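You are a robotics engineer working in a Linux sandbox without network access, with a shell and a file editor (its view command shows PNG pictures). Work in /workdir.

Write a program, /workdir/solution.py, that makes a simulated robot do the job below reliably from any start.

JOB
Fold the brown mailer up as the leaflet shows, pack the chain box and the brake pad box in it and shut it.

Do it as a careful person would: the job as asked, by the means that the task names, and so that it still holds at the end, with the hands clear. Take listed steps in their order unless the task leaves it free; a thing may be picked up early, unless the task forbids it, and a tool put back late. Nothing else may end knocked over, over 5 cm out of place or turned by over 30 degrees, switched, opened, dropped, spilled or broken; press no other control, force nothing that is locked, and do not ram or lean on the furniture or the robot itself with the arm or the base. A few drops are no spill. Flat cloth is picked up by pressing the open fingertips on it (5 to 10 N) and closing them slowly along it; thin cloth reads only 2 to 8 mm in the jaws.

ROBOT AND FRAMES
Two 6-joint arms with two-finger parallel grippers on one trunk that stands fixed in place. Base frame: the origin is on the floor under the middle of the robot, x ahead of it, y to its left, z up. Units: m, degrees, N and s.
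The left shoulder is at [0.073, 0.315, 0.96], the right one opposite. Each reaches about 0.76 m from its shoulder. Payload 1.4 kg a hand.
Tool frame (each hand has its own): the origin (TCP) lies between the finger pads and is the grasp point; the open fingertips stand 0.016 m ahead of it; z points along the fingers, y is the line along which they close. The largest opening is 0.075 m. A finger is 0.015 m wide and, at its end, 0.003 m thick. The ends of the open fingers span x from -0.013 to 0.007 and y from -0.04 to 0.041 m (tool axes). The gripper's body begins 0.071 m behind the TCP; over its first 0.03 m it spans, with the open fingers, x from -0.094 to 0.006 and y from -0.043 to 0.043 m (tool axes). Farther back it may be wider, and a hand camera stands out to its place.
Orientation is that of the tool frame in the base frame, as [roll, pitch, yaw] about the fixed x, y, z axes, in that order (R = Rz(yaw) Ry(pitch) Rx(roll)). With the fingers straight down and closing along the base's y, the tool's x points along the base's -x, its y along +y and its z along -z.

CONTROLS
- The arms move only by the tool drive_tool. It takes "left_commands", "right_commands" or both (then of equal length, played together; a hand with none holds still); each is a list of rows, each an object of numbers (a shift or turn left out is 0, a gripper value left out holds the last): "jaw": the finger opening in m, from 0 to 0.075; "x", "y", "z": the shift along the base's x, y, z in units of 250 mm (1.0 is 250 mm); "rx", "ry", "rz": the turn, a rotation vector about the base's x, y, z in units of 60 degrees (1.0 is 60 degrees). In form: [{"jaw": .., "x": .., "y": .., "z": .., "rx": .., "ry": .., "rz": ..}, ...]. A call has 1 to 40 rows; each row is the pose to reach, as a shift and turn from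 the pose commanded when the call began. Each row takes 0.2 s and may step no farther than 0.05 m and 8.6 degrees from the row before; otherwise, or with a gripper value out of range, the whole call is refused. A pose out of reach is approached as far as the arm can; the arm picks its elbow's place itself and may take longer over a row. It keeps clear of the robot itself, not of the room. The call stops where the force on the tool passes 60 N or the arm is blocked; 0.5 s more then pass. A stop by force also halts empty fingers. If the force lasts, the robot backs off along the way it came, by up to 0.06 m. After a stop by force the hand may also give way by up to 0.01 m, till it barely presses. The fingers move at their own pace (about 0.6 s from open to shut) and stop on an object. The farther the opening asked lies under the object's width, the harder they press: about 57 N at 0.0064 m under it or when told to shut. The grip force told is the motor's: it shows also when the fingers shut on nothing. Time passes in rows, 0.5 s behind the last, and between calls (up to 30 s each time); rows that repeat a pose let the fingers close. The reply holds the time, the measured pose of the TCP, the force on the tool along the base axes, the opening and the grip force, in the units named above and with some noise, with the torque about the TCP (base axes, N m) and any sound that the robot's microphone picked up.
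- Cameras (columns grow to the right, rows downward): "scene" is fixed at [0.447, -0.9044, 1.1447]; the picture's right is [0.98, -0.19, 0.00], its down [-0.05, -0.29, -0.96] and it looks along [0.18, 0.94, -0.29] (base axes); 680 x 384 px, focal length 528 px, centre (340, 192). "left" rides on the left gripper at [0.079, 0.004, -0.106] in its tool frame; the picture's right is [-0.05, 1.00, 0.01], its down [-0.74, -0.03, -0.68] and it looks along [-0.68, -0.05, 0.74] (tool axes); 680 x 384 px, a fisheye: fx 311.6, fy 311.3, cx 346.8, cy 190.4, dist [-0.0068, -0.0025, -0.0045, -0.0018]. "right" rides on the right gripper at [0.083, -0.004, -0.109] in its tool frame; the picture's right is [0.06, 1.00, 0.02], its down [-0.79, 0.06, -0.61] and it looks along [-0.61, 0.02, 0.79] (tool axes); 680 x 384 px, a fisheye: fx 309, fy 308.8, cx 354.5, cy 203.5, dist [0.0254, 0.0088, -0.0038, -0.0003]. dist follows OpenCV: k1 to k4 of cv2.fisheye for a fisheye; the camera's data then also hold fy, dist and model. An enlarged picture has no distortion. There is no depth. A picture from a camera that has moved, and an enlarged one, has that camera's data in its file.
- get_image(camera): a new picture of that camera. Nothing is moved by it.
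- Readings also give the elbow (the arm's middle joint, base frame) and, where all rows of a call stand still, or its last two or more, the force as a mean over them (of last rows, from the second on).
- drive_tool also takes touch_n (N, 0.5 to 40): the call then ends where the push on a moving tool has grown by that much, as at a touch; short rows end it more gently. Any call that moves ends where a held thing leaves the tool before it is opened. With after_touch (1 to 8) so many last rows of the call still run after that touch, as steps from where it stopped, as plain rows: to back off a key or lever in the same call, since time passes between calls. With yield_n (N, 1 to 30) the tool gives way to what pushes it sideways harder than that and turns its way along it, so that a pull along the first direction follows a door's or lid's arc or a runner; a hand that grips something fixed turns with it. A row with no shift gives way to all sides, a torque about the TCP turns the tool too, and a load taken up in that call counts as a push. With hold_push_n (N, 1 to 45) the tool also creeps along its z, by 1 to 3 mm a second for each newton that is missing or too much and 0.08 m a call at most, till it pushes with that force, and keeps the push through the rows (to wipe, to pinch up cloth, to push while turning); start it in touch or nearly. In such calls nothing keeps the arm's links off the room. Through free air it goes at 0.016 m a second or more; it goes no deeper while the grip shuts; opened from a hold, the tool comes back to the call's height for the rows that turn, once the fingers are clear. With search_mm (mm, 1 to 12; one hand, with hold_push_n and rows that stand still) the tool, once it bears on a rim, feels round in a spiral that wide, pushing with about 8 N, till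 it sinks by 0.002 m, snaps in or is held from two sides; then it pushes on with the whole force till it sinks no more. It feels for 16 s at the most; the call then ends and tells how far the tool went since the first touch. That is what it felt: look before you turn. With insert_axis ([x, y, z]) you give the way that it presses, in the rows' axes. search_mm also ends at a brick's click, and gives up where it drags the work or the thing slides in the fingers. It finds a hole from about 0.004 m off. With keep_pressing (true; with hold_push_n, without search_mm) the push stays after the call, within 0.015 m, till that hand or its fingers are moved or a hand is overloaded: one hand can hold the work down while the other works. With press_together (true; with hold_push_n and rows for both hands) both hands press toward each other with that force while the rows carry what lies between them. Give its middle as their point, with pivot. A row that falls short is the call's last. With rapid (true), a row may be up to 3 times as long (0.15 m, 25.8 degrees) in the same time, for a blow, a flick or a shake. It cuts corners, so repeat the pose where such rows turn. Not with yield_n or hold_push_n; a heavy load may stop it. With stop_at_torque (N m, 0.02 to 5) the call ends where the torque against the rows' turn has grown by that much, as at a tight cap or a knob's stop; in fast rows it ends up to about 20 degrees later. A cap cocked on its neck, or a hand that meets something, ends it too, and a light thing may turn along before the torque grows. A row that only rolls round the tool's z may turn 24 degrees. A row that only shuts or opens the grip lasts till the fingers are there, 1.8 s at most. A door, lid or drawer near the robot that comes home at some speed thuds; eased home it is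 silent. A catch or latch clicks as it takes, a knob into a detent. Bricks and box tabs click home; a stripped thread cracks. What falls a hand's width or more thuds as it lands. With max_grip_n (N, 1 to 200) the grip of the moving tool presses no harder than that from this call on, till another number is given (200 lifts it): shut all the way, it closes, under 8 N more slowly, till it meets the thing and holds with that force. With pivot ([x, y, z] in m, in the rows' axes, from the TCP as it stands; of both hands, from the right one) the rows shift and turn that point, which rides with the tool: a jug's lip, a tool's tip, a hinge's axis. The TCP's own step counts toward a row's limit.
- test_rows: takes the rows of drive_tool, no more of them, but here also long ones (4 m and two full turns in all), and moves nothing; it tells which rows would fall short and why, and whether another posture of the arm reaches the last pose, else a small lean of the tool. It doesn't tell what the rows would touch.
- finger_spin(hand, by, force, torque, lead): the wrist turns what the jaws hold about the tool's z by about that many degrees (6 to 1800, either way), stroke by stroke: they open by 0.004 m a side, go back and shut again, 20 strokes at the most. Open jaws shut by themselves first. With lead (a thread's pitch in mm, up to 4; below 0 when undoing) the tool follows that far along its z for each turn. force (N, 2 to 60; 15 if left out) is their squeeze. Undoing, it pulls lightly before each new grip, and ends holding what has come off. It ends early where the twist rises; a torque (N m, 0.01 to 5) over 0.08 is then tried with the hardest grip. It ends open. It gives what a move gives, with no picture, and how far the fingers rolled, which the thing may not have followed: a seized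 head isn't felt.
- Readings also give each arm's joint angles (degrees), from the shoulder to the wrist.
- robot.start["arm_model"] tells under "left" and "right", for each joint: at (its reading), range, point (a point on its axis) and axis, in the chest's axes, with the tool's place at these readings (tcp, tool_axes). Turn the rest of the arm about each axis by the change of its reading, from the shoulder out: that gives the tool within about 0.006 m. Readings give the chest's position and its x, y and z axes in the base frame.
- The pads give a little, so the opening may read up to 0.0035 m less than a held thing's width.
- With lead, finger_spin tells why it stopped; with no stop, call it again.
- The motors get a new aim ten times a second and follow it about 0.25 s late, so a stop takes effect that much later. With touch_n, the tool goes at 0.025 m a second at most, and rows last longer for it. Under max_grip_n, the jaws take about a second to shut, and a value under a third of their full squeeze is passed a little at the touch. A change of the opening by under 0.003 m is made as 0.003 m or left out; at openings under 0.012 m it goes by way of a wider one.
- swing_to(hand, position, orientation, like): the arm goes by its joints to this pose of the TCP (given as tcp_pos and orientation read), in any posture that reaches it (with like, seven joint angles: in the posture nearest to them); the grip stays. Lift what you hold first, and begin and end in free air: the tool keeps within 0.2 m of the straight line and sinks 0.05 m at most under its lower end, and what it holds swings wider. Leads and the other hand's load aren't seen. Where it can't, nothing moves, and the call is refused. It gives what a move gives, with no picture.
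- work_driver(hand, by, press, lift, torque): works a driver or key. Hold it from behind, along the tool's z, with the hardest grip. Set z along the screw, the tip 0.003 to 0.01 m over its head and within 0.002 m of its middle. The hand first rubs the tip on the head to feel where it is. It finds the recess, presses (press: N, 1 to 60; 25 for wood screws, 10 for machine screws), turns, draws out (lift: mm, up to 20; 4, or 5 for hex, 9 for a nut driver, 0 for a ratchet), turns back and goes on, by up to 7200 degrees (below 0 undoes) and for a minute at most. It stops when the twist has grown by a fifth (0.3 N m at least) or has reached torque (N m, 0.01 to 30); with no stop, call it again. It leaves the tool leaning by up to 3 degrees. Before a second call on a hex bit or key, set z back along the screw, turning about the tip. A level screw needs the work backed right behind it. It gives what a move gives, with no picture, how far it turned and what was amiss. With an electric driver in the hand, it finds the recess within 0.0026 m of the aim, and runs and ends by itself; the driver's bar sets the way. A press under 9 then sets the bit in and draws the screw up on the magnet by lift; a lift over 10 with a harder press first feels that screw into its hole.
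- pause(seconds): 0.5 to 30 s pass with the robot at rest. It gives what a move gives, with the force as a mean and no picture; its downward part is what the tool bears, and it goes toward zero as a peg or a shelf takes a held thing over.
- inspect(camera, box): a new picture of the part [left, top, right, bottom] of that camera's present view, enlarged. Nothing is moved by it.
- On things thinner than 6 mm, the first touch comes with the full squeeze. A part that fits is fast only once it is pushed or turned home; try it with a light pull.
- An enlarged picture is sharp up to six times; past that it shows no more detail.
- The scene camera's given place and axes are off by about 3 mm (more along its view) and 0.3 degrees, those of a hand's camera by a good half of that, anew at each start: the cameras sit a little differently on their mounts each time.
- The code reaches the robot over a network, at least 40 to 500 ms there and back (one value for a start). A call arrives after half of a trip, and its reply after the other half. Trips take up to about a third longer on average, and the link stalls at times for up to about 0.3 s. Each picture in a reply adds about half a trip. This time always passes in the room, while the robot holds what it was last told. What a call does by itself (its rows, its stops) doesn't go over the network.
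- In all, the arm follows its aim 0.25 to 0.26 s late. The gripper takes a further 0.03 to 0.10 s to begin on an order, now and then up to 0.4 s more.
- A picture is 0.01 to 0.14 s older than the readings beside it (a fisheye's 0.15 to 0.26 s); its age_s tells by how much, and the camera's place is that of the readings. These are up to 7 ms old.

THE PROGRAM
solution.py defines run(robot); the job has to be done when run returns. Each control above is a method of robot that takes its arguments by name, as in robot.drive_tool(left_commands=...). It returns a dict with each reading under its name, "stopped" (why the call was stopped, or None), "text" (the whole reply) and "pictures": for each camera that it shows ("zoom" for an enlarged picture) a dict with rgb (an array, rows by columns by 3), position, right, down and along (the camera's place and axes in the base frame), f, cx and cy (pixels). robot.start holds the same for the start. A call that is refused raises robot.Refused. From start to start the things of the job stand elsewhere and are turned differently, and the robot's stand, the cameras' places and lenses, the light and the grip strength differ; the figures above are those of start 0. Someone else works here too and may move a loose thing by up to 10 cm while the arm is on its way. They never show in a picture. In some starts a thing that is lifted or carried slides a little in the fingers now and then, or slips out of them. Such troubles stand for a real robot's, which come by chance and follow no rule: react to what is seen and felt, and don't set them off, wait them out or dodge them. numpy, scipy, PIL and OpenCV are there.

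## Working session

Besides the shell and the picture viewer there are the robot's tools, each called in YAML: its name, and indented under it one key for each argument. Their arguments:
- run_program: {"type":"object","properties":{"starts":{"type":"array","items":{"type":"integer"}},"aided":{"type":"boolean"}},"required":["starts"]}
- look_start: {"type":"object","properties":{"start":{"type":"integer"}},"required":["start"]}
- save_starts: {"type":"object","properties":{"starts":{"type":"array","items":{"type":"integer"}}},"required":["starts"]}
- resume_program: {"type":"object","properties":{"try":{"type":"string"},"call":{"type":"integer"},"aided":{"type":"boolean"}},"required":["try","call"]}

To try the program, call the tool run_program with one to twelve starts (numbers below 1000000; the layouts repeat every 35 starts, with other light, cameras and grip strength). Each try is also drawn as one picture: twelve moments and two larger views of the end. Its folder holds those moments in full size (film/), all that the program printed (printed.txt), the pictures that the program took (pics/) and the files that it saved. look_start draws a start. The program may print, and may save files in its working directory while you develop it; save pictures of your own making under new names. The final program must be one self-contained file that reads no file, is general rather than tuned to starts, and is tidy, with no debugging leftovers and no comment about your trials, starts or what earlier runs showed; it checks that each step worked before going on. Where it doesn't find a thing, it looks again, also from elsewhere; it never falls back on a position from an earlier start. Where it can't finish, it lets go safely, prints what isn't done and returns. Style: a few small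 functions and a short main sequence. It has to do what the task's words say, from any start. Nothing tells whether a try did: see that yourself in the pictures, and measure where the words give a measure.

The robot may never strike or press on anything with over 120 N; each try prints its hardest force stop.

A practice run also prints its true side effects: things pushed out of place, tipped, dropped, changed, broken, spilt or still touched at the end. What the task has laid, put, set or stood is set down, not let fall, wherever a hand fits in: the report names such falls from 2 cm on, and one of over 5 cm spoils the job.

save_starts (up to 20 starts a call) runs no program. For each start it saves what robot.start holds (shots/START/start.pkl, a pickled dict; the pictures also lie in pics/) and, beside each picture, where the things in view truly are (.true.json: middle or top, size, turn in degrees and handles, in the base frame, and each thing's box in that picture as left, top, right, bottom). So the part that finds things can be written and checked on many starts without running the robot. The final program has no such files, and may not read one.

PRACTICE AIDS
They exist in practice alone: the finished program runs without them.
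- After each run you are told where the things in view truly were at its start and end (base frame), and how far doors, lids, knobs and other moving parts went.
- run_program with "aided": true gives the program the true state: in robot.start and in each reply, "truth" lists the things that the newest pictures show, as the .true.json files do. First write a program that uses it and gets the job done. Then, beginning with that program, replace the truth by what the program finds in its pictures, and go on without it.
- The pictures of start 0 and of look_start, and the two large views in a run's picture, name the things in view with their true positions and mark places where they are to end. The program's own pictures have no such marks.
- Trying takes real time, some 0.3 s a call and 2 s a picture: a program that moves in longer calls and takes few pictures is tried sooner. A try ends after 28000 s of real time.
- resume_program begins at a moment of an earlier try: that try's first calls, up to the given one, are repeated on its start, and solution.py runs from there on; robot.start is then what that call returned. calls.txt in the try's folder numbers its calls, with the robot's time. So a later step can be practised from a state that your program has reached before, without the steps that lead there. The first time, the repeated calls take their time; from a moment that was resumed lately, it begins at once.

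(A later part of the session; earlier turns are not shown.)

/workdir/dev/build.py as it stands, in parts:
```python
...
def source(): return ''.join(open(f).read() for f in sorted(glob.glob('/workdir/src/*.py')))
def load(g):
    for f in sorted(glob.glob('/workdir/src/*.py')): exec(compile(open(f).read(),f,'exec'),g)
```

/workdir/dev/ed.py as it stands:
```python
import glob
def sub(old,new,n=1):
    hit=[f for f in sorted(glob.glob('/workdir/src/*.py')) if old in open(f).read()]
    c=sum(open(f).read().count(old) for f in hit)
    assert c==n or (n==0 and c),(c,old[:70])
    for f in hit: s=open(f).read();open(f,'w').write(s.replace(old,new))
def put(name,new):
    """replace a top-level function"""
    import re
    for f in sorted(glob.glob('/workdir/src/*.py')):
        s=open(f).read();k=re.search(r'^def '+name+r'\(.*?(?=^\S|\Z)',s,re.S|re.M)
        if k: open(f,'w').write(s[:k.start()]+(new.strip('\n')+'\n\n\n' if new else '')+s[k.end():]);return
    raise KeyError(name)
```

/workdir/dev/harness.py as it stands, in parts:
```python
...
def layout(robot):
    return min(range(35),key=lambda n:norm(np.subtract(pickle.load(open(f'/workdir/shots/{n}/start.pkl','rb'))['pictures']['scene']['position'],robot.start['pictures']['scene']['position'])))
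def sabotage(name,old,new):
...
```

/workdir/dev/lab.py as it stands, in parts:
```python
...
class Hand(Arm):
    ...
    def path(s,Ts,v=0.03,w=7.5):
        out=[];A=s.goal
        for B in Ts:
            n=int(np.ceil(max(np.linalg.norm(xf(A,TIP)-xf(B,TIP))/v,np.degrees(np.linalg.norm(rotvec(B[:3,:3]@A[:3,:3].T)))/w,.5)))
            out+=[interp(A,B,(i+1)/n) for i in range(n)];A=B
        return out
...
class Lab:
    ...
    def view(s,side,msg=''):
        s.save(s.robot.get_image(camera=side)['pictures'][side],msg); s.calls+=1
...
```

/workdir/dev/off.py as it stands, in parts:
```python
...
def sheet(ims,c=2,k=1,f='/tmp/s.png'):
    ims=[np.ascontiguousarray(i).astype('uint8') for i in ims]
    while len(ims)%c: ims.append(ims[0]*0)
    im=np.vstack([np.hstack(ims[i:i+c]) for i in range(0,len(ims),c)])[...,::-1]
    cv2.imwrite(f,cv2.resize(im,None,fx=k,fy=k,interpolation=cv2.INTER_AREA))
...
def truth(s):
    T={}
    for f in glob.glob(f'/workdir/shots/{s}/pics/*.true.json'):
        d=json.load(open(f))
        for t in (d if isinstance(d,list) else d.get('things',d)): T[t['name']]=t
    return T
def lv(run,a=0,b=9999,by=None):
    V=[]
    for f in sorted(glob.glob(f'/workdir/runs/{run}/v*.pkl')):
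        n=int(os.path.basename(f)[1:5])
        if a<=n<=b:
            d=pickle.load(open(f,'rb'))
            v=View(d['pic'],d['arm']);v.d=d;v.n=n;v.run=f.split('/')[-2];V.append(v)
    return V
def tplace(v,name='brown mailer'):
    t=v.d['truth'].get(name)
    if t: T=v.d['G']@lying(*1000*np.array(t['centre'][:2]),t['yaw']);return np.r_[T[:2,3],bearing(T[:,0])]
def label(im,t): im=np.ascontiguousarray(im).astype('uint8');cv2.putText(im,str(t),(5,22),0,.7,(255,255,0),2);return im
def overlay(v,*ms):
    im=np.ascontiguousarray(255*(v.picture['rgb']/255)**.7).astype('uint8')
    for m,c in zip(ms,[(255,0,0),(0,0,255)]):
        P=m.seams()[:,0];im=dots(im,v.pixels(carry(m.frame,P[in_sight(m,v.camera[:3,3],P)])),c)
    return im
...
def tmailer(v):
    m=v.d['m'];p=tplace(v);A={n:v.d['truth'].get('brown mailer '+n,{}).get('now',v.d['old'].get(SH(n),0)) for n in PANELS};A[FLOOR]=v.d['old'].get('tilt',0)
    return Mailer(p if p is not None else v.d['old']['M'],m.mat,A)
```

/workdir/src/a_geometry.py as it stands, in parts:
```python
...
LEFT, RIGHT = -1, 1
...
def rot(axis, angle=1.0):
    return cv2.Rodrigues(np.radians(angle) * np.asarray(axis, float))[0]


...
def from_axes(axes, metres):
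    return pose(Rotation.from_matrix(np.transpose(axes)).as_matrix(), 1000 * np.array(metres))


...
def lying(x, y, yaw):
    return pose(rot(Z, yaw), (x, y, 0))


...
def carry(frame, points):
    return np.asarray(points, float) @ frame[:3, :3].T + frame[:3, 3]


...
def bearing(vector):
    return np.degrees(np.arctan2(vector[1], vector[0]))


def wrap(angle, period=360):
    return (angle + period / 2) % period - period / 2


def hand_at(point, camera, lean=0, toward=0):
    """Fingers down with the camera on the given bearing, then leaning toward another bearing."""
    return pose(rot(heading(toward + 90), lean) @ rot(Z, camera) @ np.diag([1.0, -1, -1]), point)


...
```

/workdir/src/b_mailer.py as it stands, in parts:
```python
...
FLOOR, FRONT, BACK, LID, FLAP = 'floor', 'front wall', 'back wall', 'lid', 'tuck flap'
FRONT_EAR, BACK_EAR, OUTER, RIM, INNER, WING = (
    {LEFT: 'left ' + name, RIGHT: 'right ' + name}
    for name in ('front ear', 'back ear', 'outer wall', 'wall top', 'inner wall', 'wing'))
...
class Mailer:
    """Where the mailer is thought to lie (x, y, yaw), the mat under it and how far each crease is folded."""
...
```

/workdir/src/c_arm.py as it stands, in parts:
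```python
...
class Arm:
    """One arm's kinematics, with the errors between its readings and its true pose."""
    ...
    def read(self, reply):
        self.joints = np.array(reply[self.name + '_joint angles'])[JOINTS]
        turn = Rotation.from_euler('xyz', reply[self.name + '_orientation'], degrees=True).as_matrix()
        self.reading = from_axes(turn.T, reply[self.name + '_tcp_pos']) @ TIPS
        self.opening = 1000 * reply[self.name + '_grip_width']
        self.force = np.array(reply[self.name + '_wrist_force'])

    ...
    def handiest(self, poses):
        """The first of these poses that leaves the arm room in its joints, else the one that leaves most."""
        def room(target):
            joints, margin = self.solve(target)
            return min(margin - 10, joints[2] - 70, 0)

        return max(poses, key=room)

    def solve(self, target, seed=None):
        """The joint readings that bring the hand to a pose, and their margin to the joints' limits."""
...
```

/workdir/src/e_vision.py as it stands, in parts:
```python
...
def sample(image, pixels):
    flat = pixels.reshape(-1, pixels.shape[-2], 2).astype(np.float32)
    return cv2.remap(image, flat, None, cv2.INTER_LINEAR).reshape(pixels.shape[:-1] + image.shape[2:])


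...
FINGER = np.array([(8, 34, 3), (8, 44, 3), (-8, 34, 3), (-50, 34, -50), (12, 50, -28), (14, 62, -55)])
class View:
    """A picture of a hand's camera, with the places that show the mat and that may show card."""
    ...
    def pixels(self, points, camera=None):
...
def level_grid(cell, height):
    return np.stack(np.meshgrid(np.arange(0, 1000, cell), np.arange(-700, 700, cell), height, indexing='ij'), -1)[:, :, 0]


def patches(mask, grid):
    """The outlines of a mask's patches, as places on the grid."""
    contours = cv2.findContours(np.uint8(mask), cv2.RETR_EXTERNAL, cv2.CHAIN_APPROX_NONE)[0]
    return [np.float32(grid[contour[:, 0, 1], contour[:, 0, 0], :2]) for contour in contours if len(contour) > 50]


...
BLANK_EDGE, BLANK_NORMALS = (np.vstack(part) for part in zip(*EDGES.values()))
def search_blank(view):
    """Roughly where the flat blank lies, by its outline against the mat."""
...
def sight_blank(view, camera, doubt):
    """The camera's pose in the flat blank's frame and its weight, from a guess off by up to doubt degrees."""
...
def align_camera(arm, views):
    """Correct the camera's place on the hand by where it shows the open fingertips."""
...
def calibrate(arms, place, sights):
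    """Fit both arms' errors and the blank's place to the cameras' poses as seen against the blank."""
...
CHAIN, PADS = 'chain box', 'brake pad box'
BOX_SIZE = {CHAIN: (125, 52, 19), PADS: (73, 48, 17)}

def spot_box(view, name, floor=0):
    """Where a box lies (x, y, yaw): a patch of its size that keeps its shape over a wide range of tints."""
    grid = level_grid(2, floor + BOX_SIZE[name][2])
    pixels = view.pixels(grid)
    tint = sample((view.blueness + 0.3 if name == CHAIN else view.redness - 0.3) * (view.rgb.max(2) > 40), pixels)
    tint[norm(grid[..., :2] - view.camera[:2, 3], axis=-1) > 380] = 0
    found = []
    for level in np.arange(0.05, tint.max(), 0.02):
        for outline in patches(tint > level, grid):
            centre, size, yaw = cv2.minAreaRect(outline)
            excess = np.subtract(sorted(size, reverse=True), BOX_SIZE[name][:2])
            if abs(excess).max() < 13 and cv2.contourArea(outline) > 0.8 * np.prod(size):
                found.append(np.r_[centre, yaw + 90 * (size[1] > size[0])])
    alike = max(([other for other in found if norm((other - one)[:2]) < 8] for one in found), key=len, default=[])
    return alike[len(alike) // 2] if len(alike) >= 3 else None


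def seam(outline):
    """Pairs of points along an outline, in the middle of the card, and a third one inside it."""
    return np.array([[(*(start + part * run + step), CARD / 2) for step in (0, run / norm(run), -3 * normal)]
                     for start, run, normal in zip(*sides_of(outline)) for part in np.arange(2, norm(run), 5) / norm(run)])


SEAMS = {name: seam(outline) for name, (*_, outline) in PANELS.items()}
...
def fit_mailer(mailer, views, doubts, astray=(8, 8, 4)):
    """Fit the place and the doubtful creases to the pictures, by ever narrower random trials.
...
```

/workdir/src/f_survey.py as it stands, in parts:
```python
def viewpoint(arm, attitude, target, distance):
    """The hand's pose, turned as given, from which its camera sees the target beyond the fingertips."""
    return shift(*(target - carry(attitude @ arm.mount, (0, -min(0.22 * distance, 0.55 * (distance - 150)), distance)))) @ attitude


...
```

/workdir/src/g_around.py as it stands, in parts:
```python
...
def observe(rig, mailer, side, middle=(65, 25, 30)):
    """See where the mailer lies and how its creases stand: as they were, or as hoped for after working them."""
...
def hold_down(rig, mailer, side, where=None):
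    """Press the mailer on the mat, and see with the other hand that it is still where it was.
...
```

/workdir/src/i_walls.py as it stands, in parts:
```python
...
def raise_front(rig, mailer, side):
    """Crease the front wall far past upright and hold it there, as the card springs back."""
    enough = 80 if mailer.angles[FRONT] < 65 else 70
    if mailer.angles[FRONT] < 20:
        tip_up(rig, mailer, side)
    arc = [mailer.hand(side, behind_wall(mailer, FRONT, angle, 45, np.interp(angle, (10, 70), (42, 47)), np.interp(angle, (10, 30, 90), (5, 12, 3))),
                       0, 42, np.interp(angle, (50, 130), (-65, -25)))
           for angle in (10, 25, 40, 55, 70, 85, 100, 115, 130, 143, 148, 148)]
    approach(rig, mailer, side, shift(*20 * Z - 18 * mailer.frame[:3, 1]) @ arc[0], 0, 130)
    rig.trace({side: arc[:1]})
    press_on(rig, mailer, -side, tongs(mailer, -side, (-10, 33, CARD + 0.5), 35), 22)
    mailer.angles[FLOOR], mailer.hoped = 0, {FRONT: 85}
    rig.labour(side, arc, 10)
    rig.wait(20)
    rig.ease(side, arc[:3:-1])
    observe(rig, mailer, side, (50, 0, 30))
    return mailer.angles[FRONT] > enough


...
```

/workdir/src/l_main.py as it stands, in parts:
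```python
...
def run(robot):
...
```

View /tmp/s.png

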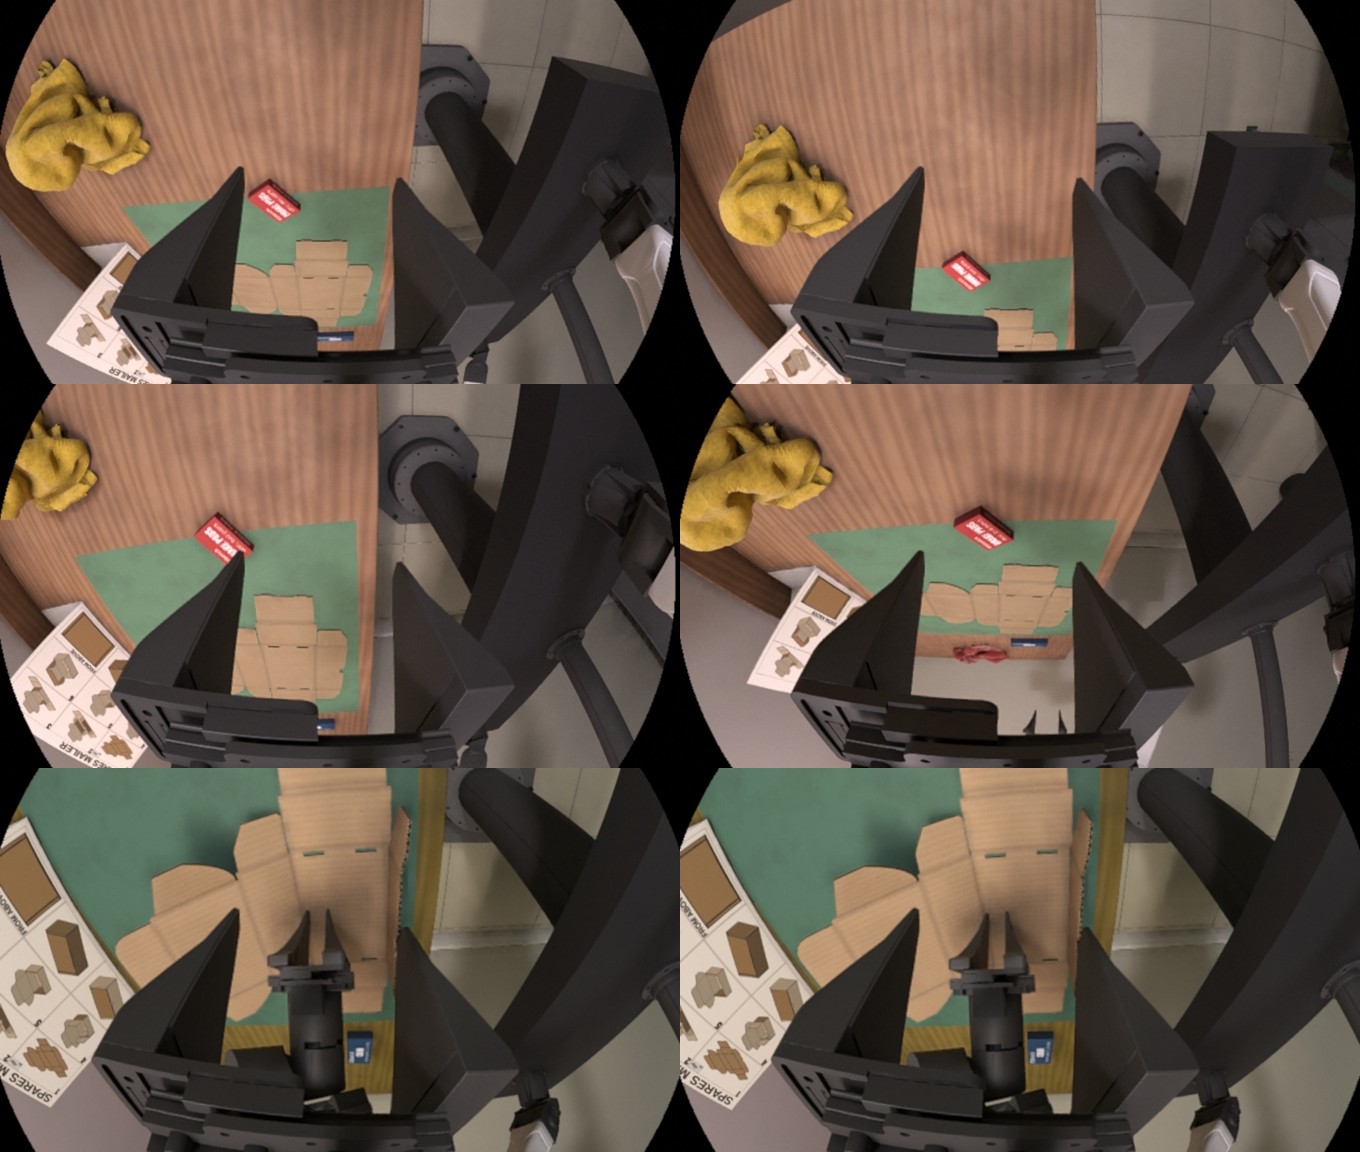

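```bash
cd /workdir/dev; cat > replay.py <<'E'
from off import *
def raw(run):
    """views of an unaided run, with the arms calibrated from its survey pictures"""
    st=int(run.split('start')[1]);s=pickle.load(open(f'/workdir/shots/{st}/start.pkl','rb'));arms={k:Arm(s,k) for k in (LEFT,RIGHT)}
    M={k:a.mount for k,a in arms.items()};V=[];sights=[];place=None
    for f in sorted(glob.glob(f'/workdir/runs/{run}/pics/*t.png'))[2:]:
        p={k:np.array(v) if isinstance(v,list) else v for k,v in json.load(open(f[:-3]+'json')).items()};p['rgb']=cv2.imread(f)[...,::-1].copy()
        a=arms[LEFT if 'left' in f else RIGHT];a.reading=from_axes([p['right'],p['down'],p['along']],p['position'])@inv(M[a.side])
        e=a.errors;a.errors=0*e;a.joints=a.solve(a.reading)[0];a.errors=e
        v=View(p,a);v.n=int(os.path.basename(f)[:3]);V.append(v);k=sum(w.arm is a for w in V)
        if len(V)<=20:
            if k==1: g=search_blank(v);place=g if place is None else place;sg=sight_blank(v,inv(lying(*g))@v.camera,4);a.mat_tint=v.mat_tint
            else: sg=sight_blank(v,inv(lying(*place))@v.camera,6 if k<5 else 2)
            if sg: sights.append((v,*sg));place=calibrate(arms,place,sights)
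            if k==10: align_camera(a,[w for w,*_ in sights if w.arm is a]);place=calibrate(arms,place,sights)
    return {v.n:v for v in V},place
E
cat > frontb.py <<'E'
from replay import *
import re
from multiprocessing import Pool
def one(run):
    t=open(f'/workdir/runs/{run}/log.txt').read();k=re.search(r'S6 @(\d+)',t) or re.search(r'not done @(\d+)',t)
    if not k or 'S5 @' not in t: return
    V=lv(run,int(k[1]),int(k[1])+9)[:2]
    if len(V)<2: return
    T=tmailer(V[0]);o=[]
    for v in V:
        m=v.d['m']
        for hoped in ({FRONT:85},{FRONT:85,FRONT_EAR[1]:-7,FRONT_EAR[-1]:-7}):
            doubts = {**{name: 3 for name, angle in m.angles.items() if angle % 90}, **dict.fromkeys(hoped, 10)}
            f,s=fit_mailer(Mailer(m.place,m.mat,{**m.angles,**hoped}),[v],doubts);o.append(f.angles[FRONT]-T.angles[FRONT])
    return o+[T.angles[FRONT_EAR[1]]]
if __name__=='__main__':
    cv2.setNumThreads(1)
    R=np.array([o for o in Pool(2).map(one,[os.path.basename(r) for r in sorted(glob.glob(f'/workdir/runs/07[3-9]*'))]) if o])
    for c in R.T: print(c.round().astype(int).tolist())
E
OMP_NUM_THREADS=1 timeout 560 python frontb.py | tr -d ','
```

```text
[0 7 -1 0 -1 -1 0 0 -1 -1 -2 -1 -1 -1 0 0 -2 -1 15 0 0 0 9 -2 -2 -3 -2 -1 -1 -1 -1 -1 11 0 0 -2 -1 -2 -1 12 -1 0 -11 -2 -1 0 -2]
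[0 8 0 -1 0 0 -1 1 -1 -1 0 -1 0 -1 -1 0 -2 -1 -1 0 -14 0 10 -2 -1 -2 -1 -2 0 0 0 0 10 0 1 -2 0 -2 -1 9 -1 0 -10 -1 0 0 -2]
[-3 -1 -1 -2 -2 -1 0 0 0 -3 0 0 -14 -1 0 -2 0 -1 -1 -1 -5 0 -1 0 0 -2 0 -1 0 -1 -1 -1 -1 0 -1 0 0 0 -1 0 0 0 -2 -1 8 0 15]
[-1 -1 0 -1 -1 0 -1 0 0 -1 -1 0 -2 0 0 -1 0 -1 0 0 -5 0 -1 0 -1 -2 0 -1 1 -1 0 0 -1 0 -1 0 0 -1 -1 0 0 1 -1 -1 0 0 -1]
[-2 -10 -5 -1 -1 -8 -1 -1 -1 -1 -10 -1 -10 -1 -1 -9 -1 -1 -9 -1 -1 -1 -7 -1 -10 -1 -1 -1 -8 -11 -7 -1 -6 -8 -1 -1 -10 -1 -1 -10 -1 -6 -6 -1 -9 -1 -10]
```

```bash
cd /workdir/dev; python - <<'E'
from ed import *
sub("mailer.angles[FLOOR], mailer.hoped = 0, {FRONT: 85}","mailer.angles[FLOOR], mailer.hoped = 0, {FRONT: 85, FRONT_EAR[LEFT]: -7, FRONT_EAR[RIGHT]: -7}")
sub("""    observe(rig, mailer, side, (50, 0, 30))
""","""    hold_down(rig, mailer, side, (204, 0))
""")
E
cat > boxb.py <<'E'
from replay import *
from multiprocessing import Pool
def spot2(view, name, floor=0):
    grid = level_grid(2, floor)
    image = (view.blueness + 0.3 if name == CHAIN else view.redness - 0.3) * (view.rgb.max(2) > 40)
    foot, top = (sample(image, view.pixels(grid + height * Z)) for height in (0, BOX_SIZE[name][2]))
    top[norm(grid[..., :2] - view.camera[:2, 3], axis=-1) > 420] = 0
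    found = []
    for tint in (top, np.minimum(top, foot)):
        for level in np.arange(0.05, tint.max(), 0.02):
            for outline in patches(tint > level, grid):
                centre, size, yaw = cv2.minAreaRect(outline)
                excess = abs(np.subtract(sorted(size, reverse=True), BOX_SIZE[name][:2])).max()
                if excess < 13 and cv2.contourArea(outline) > 0.8 * np.prod(size):
                    found.append((excess, np.r_[centre, yaw + 90 * (size[1] > size[0])]))
    alike = max(([other for other in found if norm((other[1] - one[1])[:2]) < 8] for one in found), key=len, default=[])
    return min(alike,key=lambda e:e[0])[1] if len(alike) >= 3 else None
def one(run):
    out=[]
    for f in sorted(glob.glob(f'/workdir/runs/{run}/v*.pkl')):
        d=pickle.load(open(f,'rb'))
        if d['step'] not in (0,1,2,13,14) or d['G'] is None: continue
        v=View(d['pic'],d['arm']);v.d=d;n=int(f[-8:-4])
        for name in (CHAIN,PADS):
            t=tplace(v,name);floor=0;vis=False;ob=0
            if t is not None:
                z=1000*d['truth'][name]['centre'][2];inside=norm(t[:2]-d['m'].place[:2])<60
                if inside: floor=3 if name==CHAIN else 22
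                u=v.pixels(np.array([[*t[:2],floor+18]]))[0];ob=np.degrees(np.arctan2(norm(t[:2]-v.camera[:2,3]),v.camera[2,3]))
                vis=150<u[0]<530 and 25<u[1]<165 and ob<62
            r=[]
            for fn in (spot_box,spot2):
                p=fn(v,name,floor)
                r.append(None if p is None else (np.r_[999,0,0] if t is None else np.r_[(rot(Z,-t[2])@np.r_[(p-t)[:2],0])[:2],wrap(p[2]-t[2],180)]))
            out.append((run,n,name,vis,floor,ob,r,v.camera[2,3]))
    return out
if __name__=='__main__':
    cv2.setNumThreads(1)
    R=sum(Pool(2).map(one,[os.path.basename(r) for r in sorted(glob.glob(f'/workdir/runs/07[6-9]*'))]),[]);pickle.dump(R,open('/tmp/boxb.pkl','wb'))
    for name in (CHAIN,PADS):
      for ins in (0,1):
        for k in (0,1):
            S=[r for r in R if r[2]==name and (r[4]>0)==ins];E=np.array([r[6][k] for r in S if r[6][k] is not None]);ok=abs(E[:,:2]).max(1)<20
            C=np.array([r[6][k] for r in S if r[6][k] is not None and r[7]<215 and abs(r[6][k][0])<20] or [[0,0,0]])
            print(name,ins,k,'seen',sum(r[6][k] is not None for r in S if r[3]),'of',sum(r[3] for r in S),'all',len(E),'false',[(r[0][2:],r[1]) for r in S if r[6][k] is not None and abs(r[6][k][:2]).max()>=20],'rms',np.sqrt((E[ok]**2).mean(0)),'close max',abs(C).max(0))
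    V,_=raw('080_start32')
    for n in (90,93,97,100): print(n,spot_box(V[n],PADS),spot2(V[n],PADS))
E
OMP_NUM_THREADS=1 timeout 570 python boxb.py
```

```text
chain box 0 0 seen 185 of 191 all 202 false [('7_start14', 124), ('9_start27', 93)] rms [2.35 1.99 0.55] close max [6.56 4.87 1.55]
chain box 0 1 seen 185 of 191 all 201 false [('8_start19', 70)] rms [1.91 2.06 0.55] close max [4.72 4.79 1.55]
chain box 1 0 seen 124 of 156 all 143 false [] rms [4.99 1.6  1.03] close max [0 0 0]
chain box 1 1 seen 127 of 156 all 147 false [] rms [5.29 2.68 1.14] close max [0 0 0]
brake pad box 0 0 seen 192 of 197 all 229 false [('6_start7', 74), ('9_start25', 470)] rms [3.27 2.27 5.97] close max [ 11.61 796.81  39.52]
brake pad box 0 1 seen 192 of 197 all 245 false [('6_start7', 493), ('7_start12', 67), ('7_start2', 491), ('7_start3', 508), ('7_start6', 520), ('7_start6', 540), ('8_start12', 67), ('8_start3', 473), ('9_start12', 67), ('9_start3', 491)] rms [3.17 2.06 5.88] close max [8.14 4.52 1.86]
brake pad box 1 0 seen 35 of 39 all 48 false [] rms [3.29 1.92 0.95] close max [0 0 0]
brake pad box 1 1 seen 35 of 39 all 50 false [('8_start18', 534), ('9_start18', 491)] rms [3.12 1.66 1.27] close max [0 0 0]
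90 None None
93 None None
97 None None
100 None None
```

```bash
cd /workdir/dev; python - <<'E'
from boxb import *
V,pl=raw('080_start32');print(pl)
ims=[]
def crop(v,c,name=PADS,floor=0,t=''):
    g=np.stack(np.meshgrid(c[0]+np.arange(-85,85,.5),c[1]+np.arange(-85,85,.5),floor+17.,indexing='ij'),-1)[:,:,0]
    u=v.pixels(g);a=sample(v.rgb,u);b=sample((v.redness-.3 if name==PADS else v.blueness+.3)*(v.rgb.max(2)>40),u)
    return np.vstack([label(a,t),cv2.applyColorMap(np.uint8(np.clip(b*200,0,255)),cv2.COLORMAP_JET)[...,::-1]])
for n in (90,100): ims.append(crop(V[n],(523,-188),t=n))
for run,n,name,fn in (('076_start7',74,PADS,spot_box),('079_start25',470,PADS,spot_box),('077_start12',67,PADS,spot2),('077_start2',491,PADS,spot2),('079_start27',93,CHAIN,spot_box),('078_start19',70,CHAIN,spot2)):
    v=lv(run,n,n)[0];p=fn(v,name);print(run,n,p,tplace(v,name));ims.append(crop(v,p,name,t=f'{run} {n}'))
sheet(ims,4,.85)
E
```

```text
[475.23 151.67 -96.42]
076_start7 74 [604.  345.   26.6] [ 436.6 -434.1  167. ]
079_start25 470 [412.  92. 180.] [ 385.  -334.1  -89.7]
077_start12 67 [594. 271. 135.] [ 485.  -304.1  -12.4]
077_start2 491 [421.7 105.4   3.8] [ 397.1 -333.9  -89.8]
079_start27 93 [171. 204.  90.] [320.2 372.6 -95.8]
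078_start19 70 [  26. -356.   90.] [399.7 353.5   9.8]
```

View /tmp/s.png

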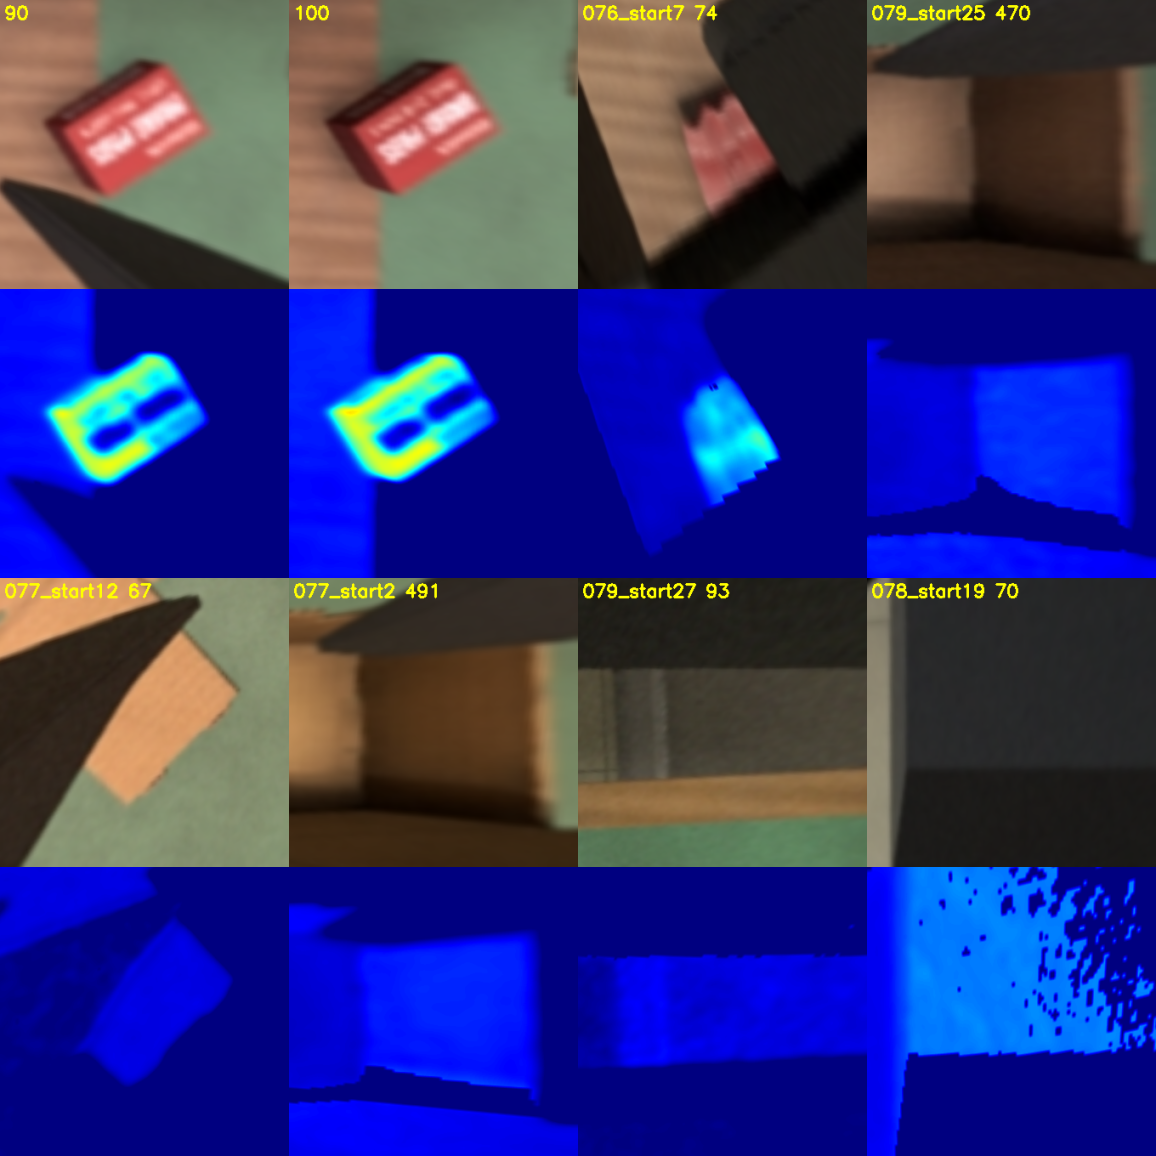

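```bash
cd /workdir/dev; python - <<'E'
import re
s=open('boxb.py').read()
new='''def spot2(view, name, floor=0):
    *size, height = BOX_SIZE[name]
    grid, eye = level_grid(2, floor + height), view.camera[:3, 3]
    tint = sample((view.blueness + 0.3 if name == CHAIN else view.redness - 0.3) * (view.rgb.max(2) > 40), view.pixels(grid))
    tint[(norm((grid - eye)[..., :2], axis=-1) > 420) | (grid[..., 0] < 180)] = 0
    found = []
    for level in np.arange(0.05, tint.max(), 0.02):
        for outline in patches(tint > level, grid):
            centre, span, yaw = cv2.minAreaRect(outline)
            for sides in (np.zeros(2), (eye[:2] - centre) * height / (eye[2] - floor)):
                top = span - abs(sides @ rot(Z, yaw)[:2, :2])
                excess = abs(np.sort(top)[::-1] - size).max()
                if excess < 12 and cv2.contourArea(outline) > 0.8 * np.prod(span):
                    found.append(np.r_[centre - sides / 2, yaw + 90 * (top[1] > top[0]), level, excess])
    alike = max(([other for other in found if norm((other - one)[:2]) < 15] for one in found), key=lambda a:len({o[3] for o in a}), default=[])
    n=len({o[3] for o in alike})
    return np.r_[min(alike,key=lambda e:e[4])[:3],n,alike[-1][3]] if n >= 3 else None
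'''
s=re.sub(r'def spot2.*?(?=^def one)',lambda m:new,s,flags=re.S|re.M)
s=s.replace("p=fn(v,name,floor)\n","p=fn(v,name,floor);x=None if p is None else p[3:];p=None if p is None else p[:3]\n").replace("v.camera[2,3]))\n    return","v.camera[2,3],x))\n    return")
s=s.replace("    V,_=raw","""    for name in (CHAIN,PADS):
      for ins in (0,1):
        S=[r for r in R if r[2]==name and (r[4]>0)==ins and r[8] is not None]
        print(name,ins,'true',np.percentile([r[8] for r in S if abs(r[6][1][:2]).max()<20 and r[3]],[0,2,10,50],axis=0).T.tolist(),'false',[r[8].round(2).tolist() for r in S if abs(r[6][1][:2]).max()>=20])
    print('missed',[(r[0][2:],r[1],r[2][0],r[4],round(r[5])) for r in R if r[3] and r[6][1] is None])
    V,_=raw""")
open('boxb.py','w').write(s)
E
OMP_NUM_THREADS=1 timeout 570 python boxb.py
```

```text
chain box 0 0 seen 185 of 191 all 202 false [('7_start14', 124), ('9_start27', 93)] rms [2.35 1.99 0.55] close max [6.56 4.87 1.55]
chain box 0 1 seen 185 of 191 all 202 false [('6_start10', 76), ('6_start10', 95)] rms [2.43 2.15 0.57] close max [6.67 4.79 1.55]
chain box 1 0 seen 124 of 156 all 143 false [] rms [4.99 1.6  1.03] close max [0 0 0]
chain box 1 1 seen 126 of 156 all 145 false [] rms [5.54 2.67 1.13] close max [0 0 0]
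brake pad box 0 0 seen 192 of 197 all 229 false [('6_start7', 74), ('9_start25', 470)] rms [3.27 2.27 5.97] close max [ 11.61 796.81  39.52]
brake pad box 0 1 seen 194 of 197 all 249 false [('6_start7', 493), ('7_start12', 67), ('7_start2', 491), ('7_start3', 508), ('7_start6', 520), ('7_start6', 540), ('8_start12', 67), ('8_start3', 473), ('9_start12', 67), ('9_start3', 491)] rms [2.97 2.1  5.84] close max [8.14 4.52 1.86]
brake pad box 1 0 seen 35 of 39 all 48 false [] rms [3.29 1.92 0.95] close max [0 0 0]
brake pad box 1 1 seen 39 of 39 all 70 false [] rms [3.33 1.71 1.15] close max [0 0 0]
chain box 0 true [[5.0, 6.68, 9.0, 14.0], [0.15000000000000002, 0.25000000000000006, 0.29000000000000004, 0.39000000000000007]] false [[3.0, 0.15], [3.0, 0.15]]
chain box 1 true [[4.0, 4.5, 6.0, 11.0], [0.11000000000000001, 0.13, 0.17000000000000004, 0.27]] false []
brake pad box 0 true [[3.0, 5.859999999999999, 12.0, 19.0], [0.11000000000000001, 0.1872, 0.37000000000000005, 0.5100000000000001]] false [[4.0, 0.11], [4.0, 0.11], [3.0, 0.17], [10.0, 0.37], [4.0, 0.15], [6.0, 0.15], [4.0, 0.11], [10.0, 0.41], [3.0, 0.09], [8.0, 0.33]]
brake pad box 1 true [[8.0, 9.52, 14.4, 19.0], [0.33, 0.33, 0.4020000000000001, 0.5100000000000001]] false []
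missed [('6_start13', 518, 'c', 3, 42), ('6_start13', 521, 'c', 3, 36), ('6_start31', 537, 'c', 3, 30), ('7_start11', 503, 'c', 0, 23), ('7_start11', 512, 'c', 0, 12), ('7_start12', 70, 'b', 0, 29), ('7_start14', 475, 'c', 3, 45), ('7_start14', 505, 'c', 3, 41), ('7_start14', 508, 'c', 3, 32), ('7_start2', 531, 'c', 3, 45), ('7_start3', 528, 'c', 3, 46), ('7_start5', 67, 'c', 0, 18), ('7_start5', 468, 'c', 0, 18), ('7_start6', 550, 'c', 3, 42), ('7_start6', 553, 'c', 3, 30), ('7_start9', 483, 'c', 0, 38), ('7_start9', 546, 'c', 3, 41), ('7_start9', 549, 'c', 3, 34), ('8_start12', 70, 'b', 0, 29), ('8_start15', 498, 'c', 3, 44), ('8_start16', 521, 'c', 3, 40), ('8_start16', 524, 'c', 3, 35), ('8_start17', 505, 'c', 3, 42), ('8_start21', 513, 'c', 3, 47), ('8_start3', 493, 'c', 3, 46), ('8_start9', 469, 'c', 3, 43), ('8_start9', 489, 'c', 3, 43), ('8_start9', 499, 'c', 3, 42), ('8_start9', 502, 'c', 3, 35), ('9_start12', 70, 'b', 0, 29), ('9_start16', 542, 'c', 3, 41), ('9_start16', 545, 'c', 3, 35), ('9_start23', 461, 'c', 0, 40), ('9_start27', 539, 'c', 3, 44), ('9_start27', 542, 'c', 3, 32), ('9_start28', 569, 'c', 3, 39), ('9_start28', 572, 'c', 3, 30), ('9_start3', 511, 'c', 3, 48), ('9_start3', 531, 'c', 3, 46)]
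90 None None
93 None None
97 None None
100 None None
```

```bash
cd /workdir/dev; python - <<'E'
from boxb import *
V,pl=raw('080_start32')
for n in (90,100):
    view=V[n];grid, eye = level_grid(2, 17), view.camera[:3, 3];print(eye,view.mat_tint)
    tint = sample((view.redness - 0.3) * (view.rgb.max(2) > 40), view.pixels(grid))
    for level in np.arange(0.05, .4, 0.04):
        for outline in patches(tint > level, grid):
            centre, span, yaw = cv2.minAreaRect(outline)
            if norm(np.subtract(centre,(523,-188)))<30: print(round(level,2),np.r_[centre,span],cv2.contourArea(outline)/np.prod(span))
ims=[label(overlay(lv(r,n,n)[0]),f'{r} {n}') for r,n in (('077_start5',67),('079_start12',70),('077_start11',503),('077_start3',508),('079_start23',461),('078_start15',498))]
sheet(ims,3,.7)
E
```

```text
[ 408.96 -509.91  332.3 ] -0.16953647
0.21 [ 512.03 -200.85   61.9    83.32] 0.8624210620192876
0.25 [ 512.35 -200.16   59.78   81.2 ] 0.7923031192984555
0.29 [ 512.81 -199.49   58.3    79.71] 0.7023596839032779
0.33 [ 513.32 -199.21   56.59   78.89] 0.672384779931513
0.37 [ 513.8  -198.95   55.43   78.03] 0.6247737005947326
[ 451.5  -514.37  241.09] -0.16953647
0.21 [ 511.71 -202.93   63.39   87.34] 0.7802706647444536
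0.25 [ 511.97 -202.15   61.27   85.44] 0.7752453225769864
0.29 [ 512.11 -201.75   59.98   83.75] 0.7604714005618293
0.33 [ 512.37 -201.58   58.44   82.53] 0.670535326742477
0.37 [ 512.27 -201.28   57.37   81.91] 0.6315968417743214
```

View /tmp/s.png

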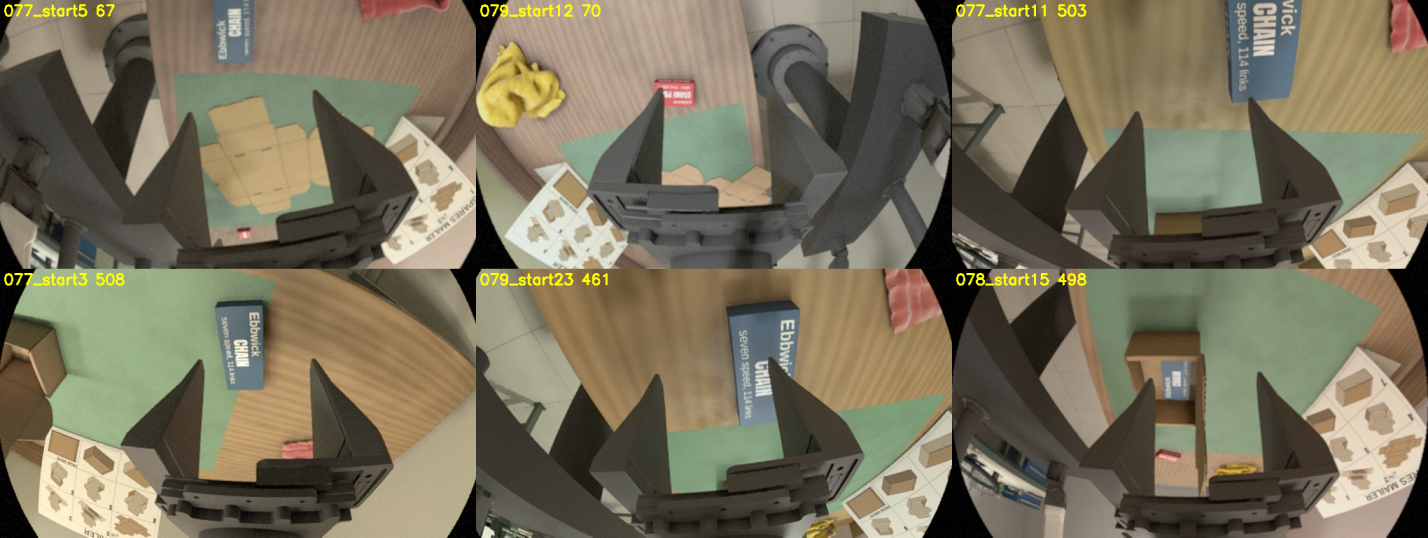

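```bash
cd /workdir/dev; python - <<'E'
s=open('boxb.py').read()
s=s.replace("    tint[(norm","    tint = cv2.morphologyEx(tint, cv2.MORPH_CLOSE, cv2.getStructuringElement(cv2.MORPH_ELLIPSE, (9, 9)))\n    tint[(norm").replace("view.redness - 0.3","view.redness - 0.4").replace("if r[3] and r[6][1] is None","if r[3] and r[6][1] is None and r[6][0] is not None")
s=s.replace("cv2.contourArea(outline) > 0.8 * np.prod(span)","cv2.contourArea(outline) > 0.78 * np.prod(span)").replace(".T.tolist()",".T.round(2).tolist()")
open('boxb.py','w').write(s)
E
OMP_NUM_THREADS=1 timeout 570 python boxb.py
```

```text
chain box 0 0 seen 185 of 191 all 202 false [('7_start14', 124), ('9_start27', 93)] rms [2.35 1.99 0.55] close max [6.56 4.87 1.55]
chain box 0 1 seen 187 of 191 all 202 false [('6_start10', 76)] rms [2.38 2.07 0.59] close max [6.67 4.79 1.55]
chain box 1 0 seen 124 of 156 all 143 false [] rms [4.99 1.6  1.03] close max [0 0 0]
chain box 1 1 seen 131 of 156 all 150 false [] rms [5.32 2.61 1.16] close max [0 0 0]
brake pad box 0 0 seen 192 of 197 all 229 false [('6_start7', 74), ('9_start25', 470)] rms [3.27 2.27 5.97] close max [ 11.61 796.81  39.52]
brake pad box 0 1 seen 197 of 197 all 250 false [('6_start7', 74), ('7_start3', 508), ('8_start3', 473), ('8_start9', 469), ('9_start3', 491)] rms [3.2  2.23 5.77] close max [  9.6  797.89  39.52]
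brake pad box 1 0 seen 35 of 39 all 48 false [] rms [3.29 1.92 0.95] close max [0 0 0]
brake pad box 1 1 seen 39 of 39 all 70 false [] rms [3.71 1.77 1.11] close max [0 0 0]
chain box 0 true [[8.0, 9.72, 11.0, 15.0], [0.23, 0.27, 0.33, 0.41]] false [[4.0, 0.17]]
chain box 1 true [[3.0, 3.0, 6.0, 11.0], [0.09, 0.11, 0.17, 0.27]] false []
brake pad box 0 true [[8.0, 12.84, 16.6, 25.0], [0.19, 0.29, 0.39, 0.57]] false [[3.0, 0.11], [10.0, 0.27], [12.0, 0.35], [3.0, 0.09], [8.0, 0.23]]
brake pad box 1 true [[7.0, 9.28, 11.0, 22.0], [0.27, 0.29, 0.38, 0.51]] false []
missed [('7_start14', 475, 'c', 3, 45)]
90 None [ 514.67 -192.95  122.01   10.      0.29]
93 None [ 515.91 -194.44  120.96    8.      0.25]
97 None [ 514.77 -191.76  123.69    8.      0.25]
100 None [ 513.83 -191.95  122.01   10.      0.29]
```

```bash
cd /workdir/dev; python - <<'E'
from ed import *
put('spot_box','''
def spot_box(view, name, floor=0):
    """Where a box lies (x, y, yaw): a patch of its size, with or without its sides, over a range of tints."""
    *size, height = BOX_SIZE[name]
    grid, eye = level_grid(2, floor + height), view.camera[:3, 3]
    tint = view.blueness + 0.4 if name == CHAIN else view.redness - 0.4
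    tint = sample(tint * (view.rgb.max(2) > 30), view.pixels(grid))
    tint = cv2.morphologyEx(tint, cv2.MORPH_CLOSE, cv2.getStructuringElement(cv2.MORPH_ELLIPSE, (9, 9)))
    tint[(norm((grid - eye)[..., :2], axis=-1) > 420) | (grid[..., 0] < 180)] = 0
    found = []
    for level in np.arange(0.05, tint.max(), 0.02):
        for outline in patches(tint > level, grid):
            centre, span, yaw = cv2.minAreaRect(outline)
            fits = []
            for sides in (np.zeros(2), (eye[:2] - centre) * height / (eye[2] - floor)):
                top = span - abs(sides @ rot(Z, yaw)[:2, :2])
                fits.append((abs(np.sort(top)[::-1] - size).max(), *centre - sides / 2, yaw + 90 * (top[1] > top[0])))
            if min(fits)[0] < 12 and cv2.contourArea(outline) > 0.78 * np.prod(span):
                found.append(min(fits))
    alike = max(([other for other in found if norm(np.subtract(other, one)[1:3]) < 15] for one in found),
                key=len, default=[])
    return np.array(min(alike)[1:]) if len(alike) >= (3 if floor else 5) else None
''')
E
cat > packb.py <<'E'
from replay import *
import re,off
from multiprocessing import Pool
s=re.search(r'^def spot_box\(.*?(?=^\S)',build.source(),re.S|re.M)[0]
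exec(s[:s.index('    return np.array(min')]+'    return len(alike),(np.array(min(alike)[1:]) if alike else np.zeros(3))\n',globals())
def one(run):
    t=open(f'/workdir/runs/{run}/log.txt').read();o=[]
    for st,name,fl in ((14,CHAIN,3),(15,PADS,22)):
        k=re.search(rf'S{st} @(\d+)',t)
        V=lv(run,int(k[1]),int(k[1])) if k else []
        if V:
            n,p=spot_box(V[0],name,fl);o.append((name,n,round(norm((p-V[0].d['m'].place)[:2])),run,V[0].n))
    return o
if __name__=='__main__':
    R=sum(Pool(2).map(one,[os.path.basename(r) for r in sorted(glob.glob(f'/workdir/runs/0[78]*')) if os.path.exists(r+'/log.txt')]),[])
    for name in (CHAIN,PADS): print(name,sorted(r[1] for r in R if r[0]==name),max(r[2] for r in R if r[0]==name))
    sheet([label(overlay(lv(r[3],r[4],r[4])[0]),r[1:]) for r in sorted(R,key=lambda r:r[1])[:6]],3,.7)
E
OMP_NUM_THREADS=1 python packb.py
```

```text
chain box [16, 16, 17, 17, 18, 18, 18, 18, 18, 19, 19, 19, 19, 19, 19, 20, 20, 20, 20, 21, 21, 21, 21, 21, 21, 21, 21, 21, 22, 23, 23, 24, 24, 24, 25, 25, 26] 21
brake pad box [7, 9, 10, 10, 11, 12, 13, 13, 13, 13, 13, 15, 15, 16, 16, 16, 16, 17, 17, 17, 18, 18, 18, 18, 19, 19, 19, 19, 19, 19, 20, 21, 23, 23, 23, 25, 28] 22
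```

View /tmp/s.png

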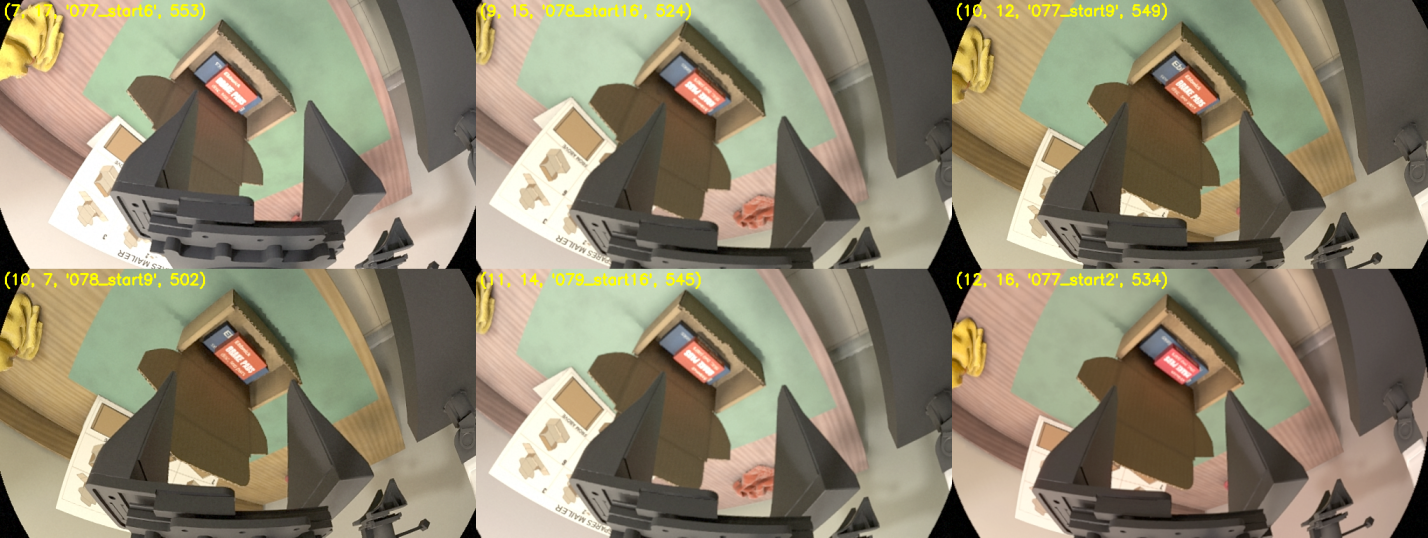

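```bash
cd /workdir/dev; python - <<'E'
from off import *
S=[int(d.split('/')[-2]) for d in glob.glob('/workdir/shots/*/start.pkl')]
D=[]
for n in S:
    s=pickle.load(open(f'/workdir/shots/{n}/start.pkl','rb'));t=truth(n).get('brown mailer')
    if t: D.append((n,s,lying(*1000*np.array(t['centre'][:2]),t['yaw'])))
C=np.array([carry(d[2],(0,50,0)) for d in D]);print(len(D),C.min(0),C.mean(0),C.max(0))
print('mount tilt',np.percentile([np.degrees(np.arccos(Arm(s,k).mount[2,2])) for n,s,_ in D for k in(1,-1)],[0,10,50,90,100]))
class Vw(View):
    def __init__(s,p,c): s.picture,s.camera=p,c
def frac(s,side,T,F):
    a=Arm(s,side);v=Vw(s['pictures'][a.name],T@a.mount);u=v.pixels(carry(F,BLANK_EDGE))
    m=np.ones((384,680),np.uint8)
    for k in(1,-1): cv2.fillConvexPoly(m,cv2.convexHull(np.int32(v.pixels(FINGER*(1,k,1),a.mount))),0)
    m[int(v.pixels(np.array([[8,0,-75.]]),a.mount)[0,1]):]=0
    return sample(m,u).mean()
def rep(name,f):
    r=[];z=[]
    for n,s,F in D: a=Arm(s,LEFT);T=f(a,F);r.append(frac(s,LEFT,T,F));z.append(np.r_[T[:3,3],a.solve(T)[1]])
    print(name,np.percentile(r,[0,5,20,50]),np.min(z,0),np.max(z,0))
rep('old',lambda a,F:hand_at((400,80,260),180,20,180))
def la(a,target,distance,lean,camera=None):
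    target=np.array(target,float);camera = bearing(a.points[0] - target) if camera is None else camera
    return a.handiest(viewpoint(a, hand_at(target, camera, lean + more, camera), target, distance) for more in range(0, 40, 3))
for tg,d,l,c in (((470,70,0),400,0,None),((440,70,0),400,0,None),((440,70,0),400,0,180),((440,70,0),450,0,None)): rep((tg,d,l,c),lambda a,F:la(a,tg,d,l,c))
rep('aimed',lambda a,F:la(a,carry(F,(0,50,0)),400,0))
E
```

```text
55 [376.74 -98.43   0.  ] [465.62  19.13   0.  ] [531.73 200.39   0.  ]
mount tilt [32.96 33.89 37.58 41.58 43.01]
old [0.39 0.45 0.54 0.65] [400.    80.   260.    16.32] [400.    80.   260.    16.47]
((470, 70, 0), 400, 0, None) [0.54 0.62 0.7  0.76] [334.09 101.32 218.92  10.  ] [393.56 170.1  246.99  17.98]
((440, 70, 0), 400, 0, None) [0.58 0.6  0.69 0.75] [315.98 104.94 220.5   10.2 ] [377.28 170.04 246.99  15.97]
((440, 70, 0), 400, 0, 180) [0.65 0.66 0.73 0.79] [291.68  41.53 220.5   10.23] [344.05 113.49 246.99  14.95]
((440, 70, 0), 450, 0, None) [0.61 0.66 0.73 0.79] [268.62 124.63 248.77  10.01] [333.61 203.09 283.83  15.25]
aimed [0.61 0.62 0.68 0.73] [274.37  12.31 201.9   10.06] [418.6  242.99 246.38  33.27]
```

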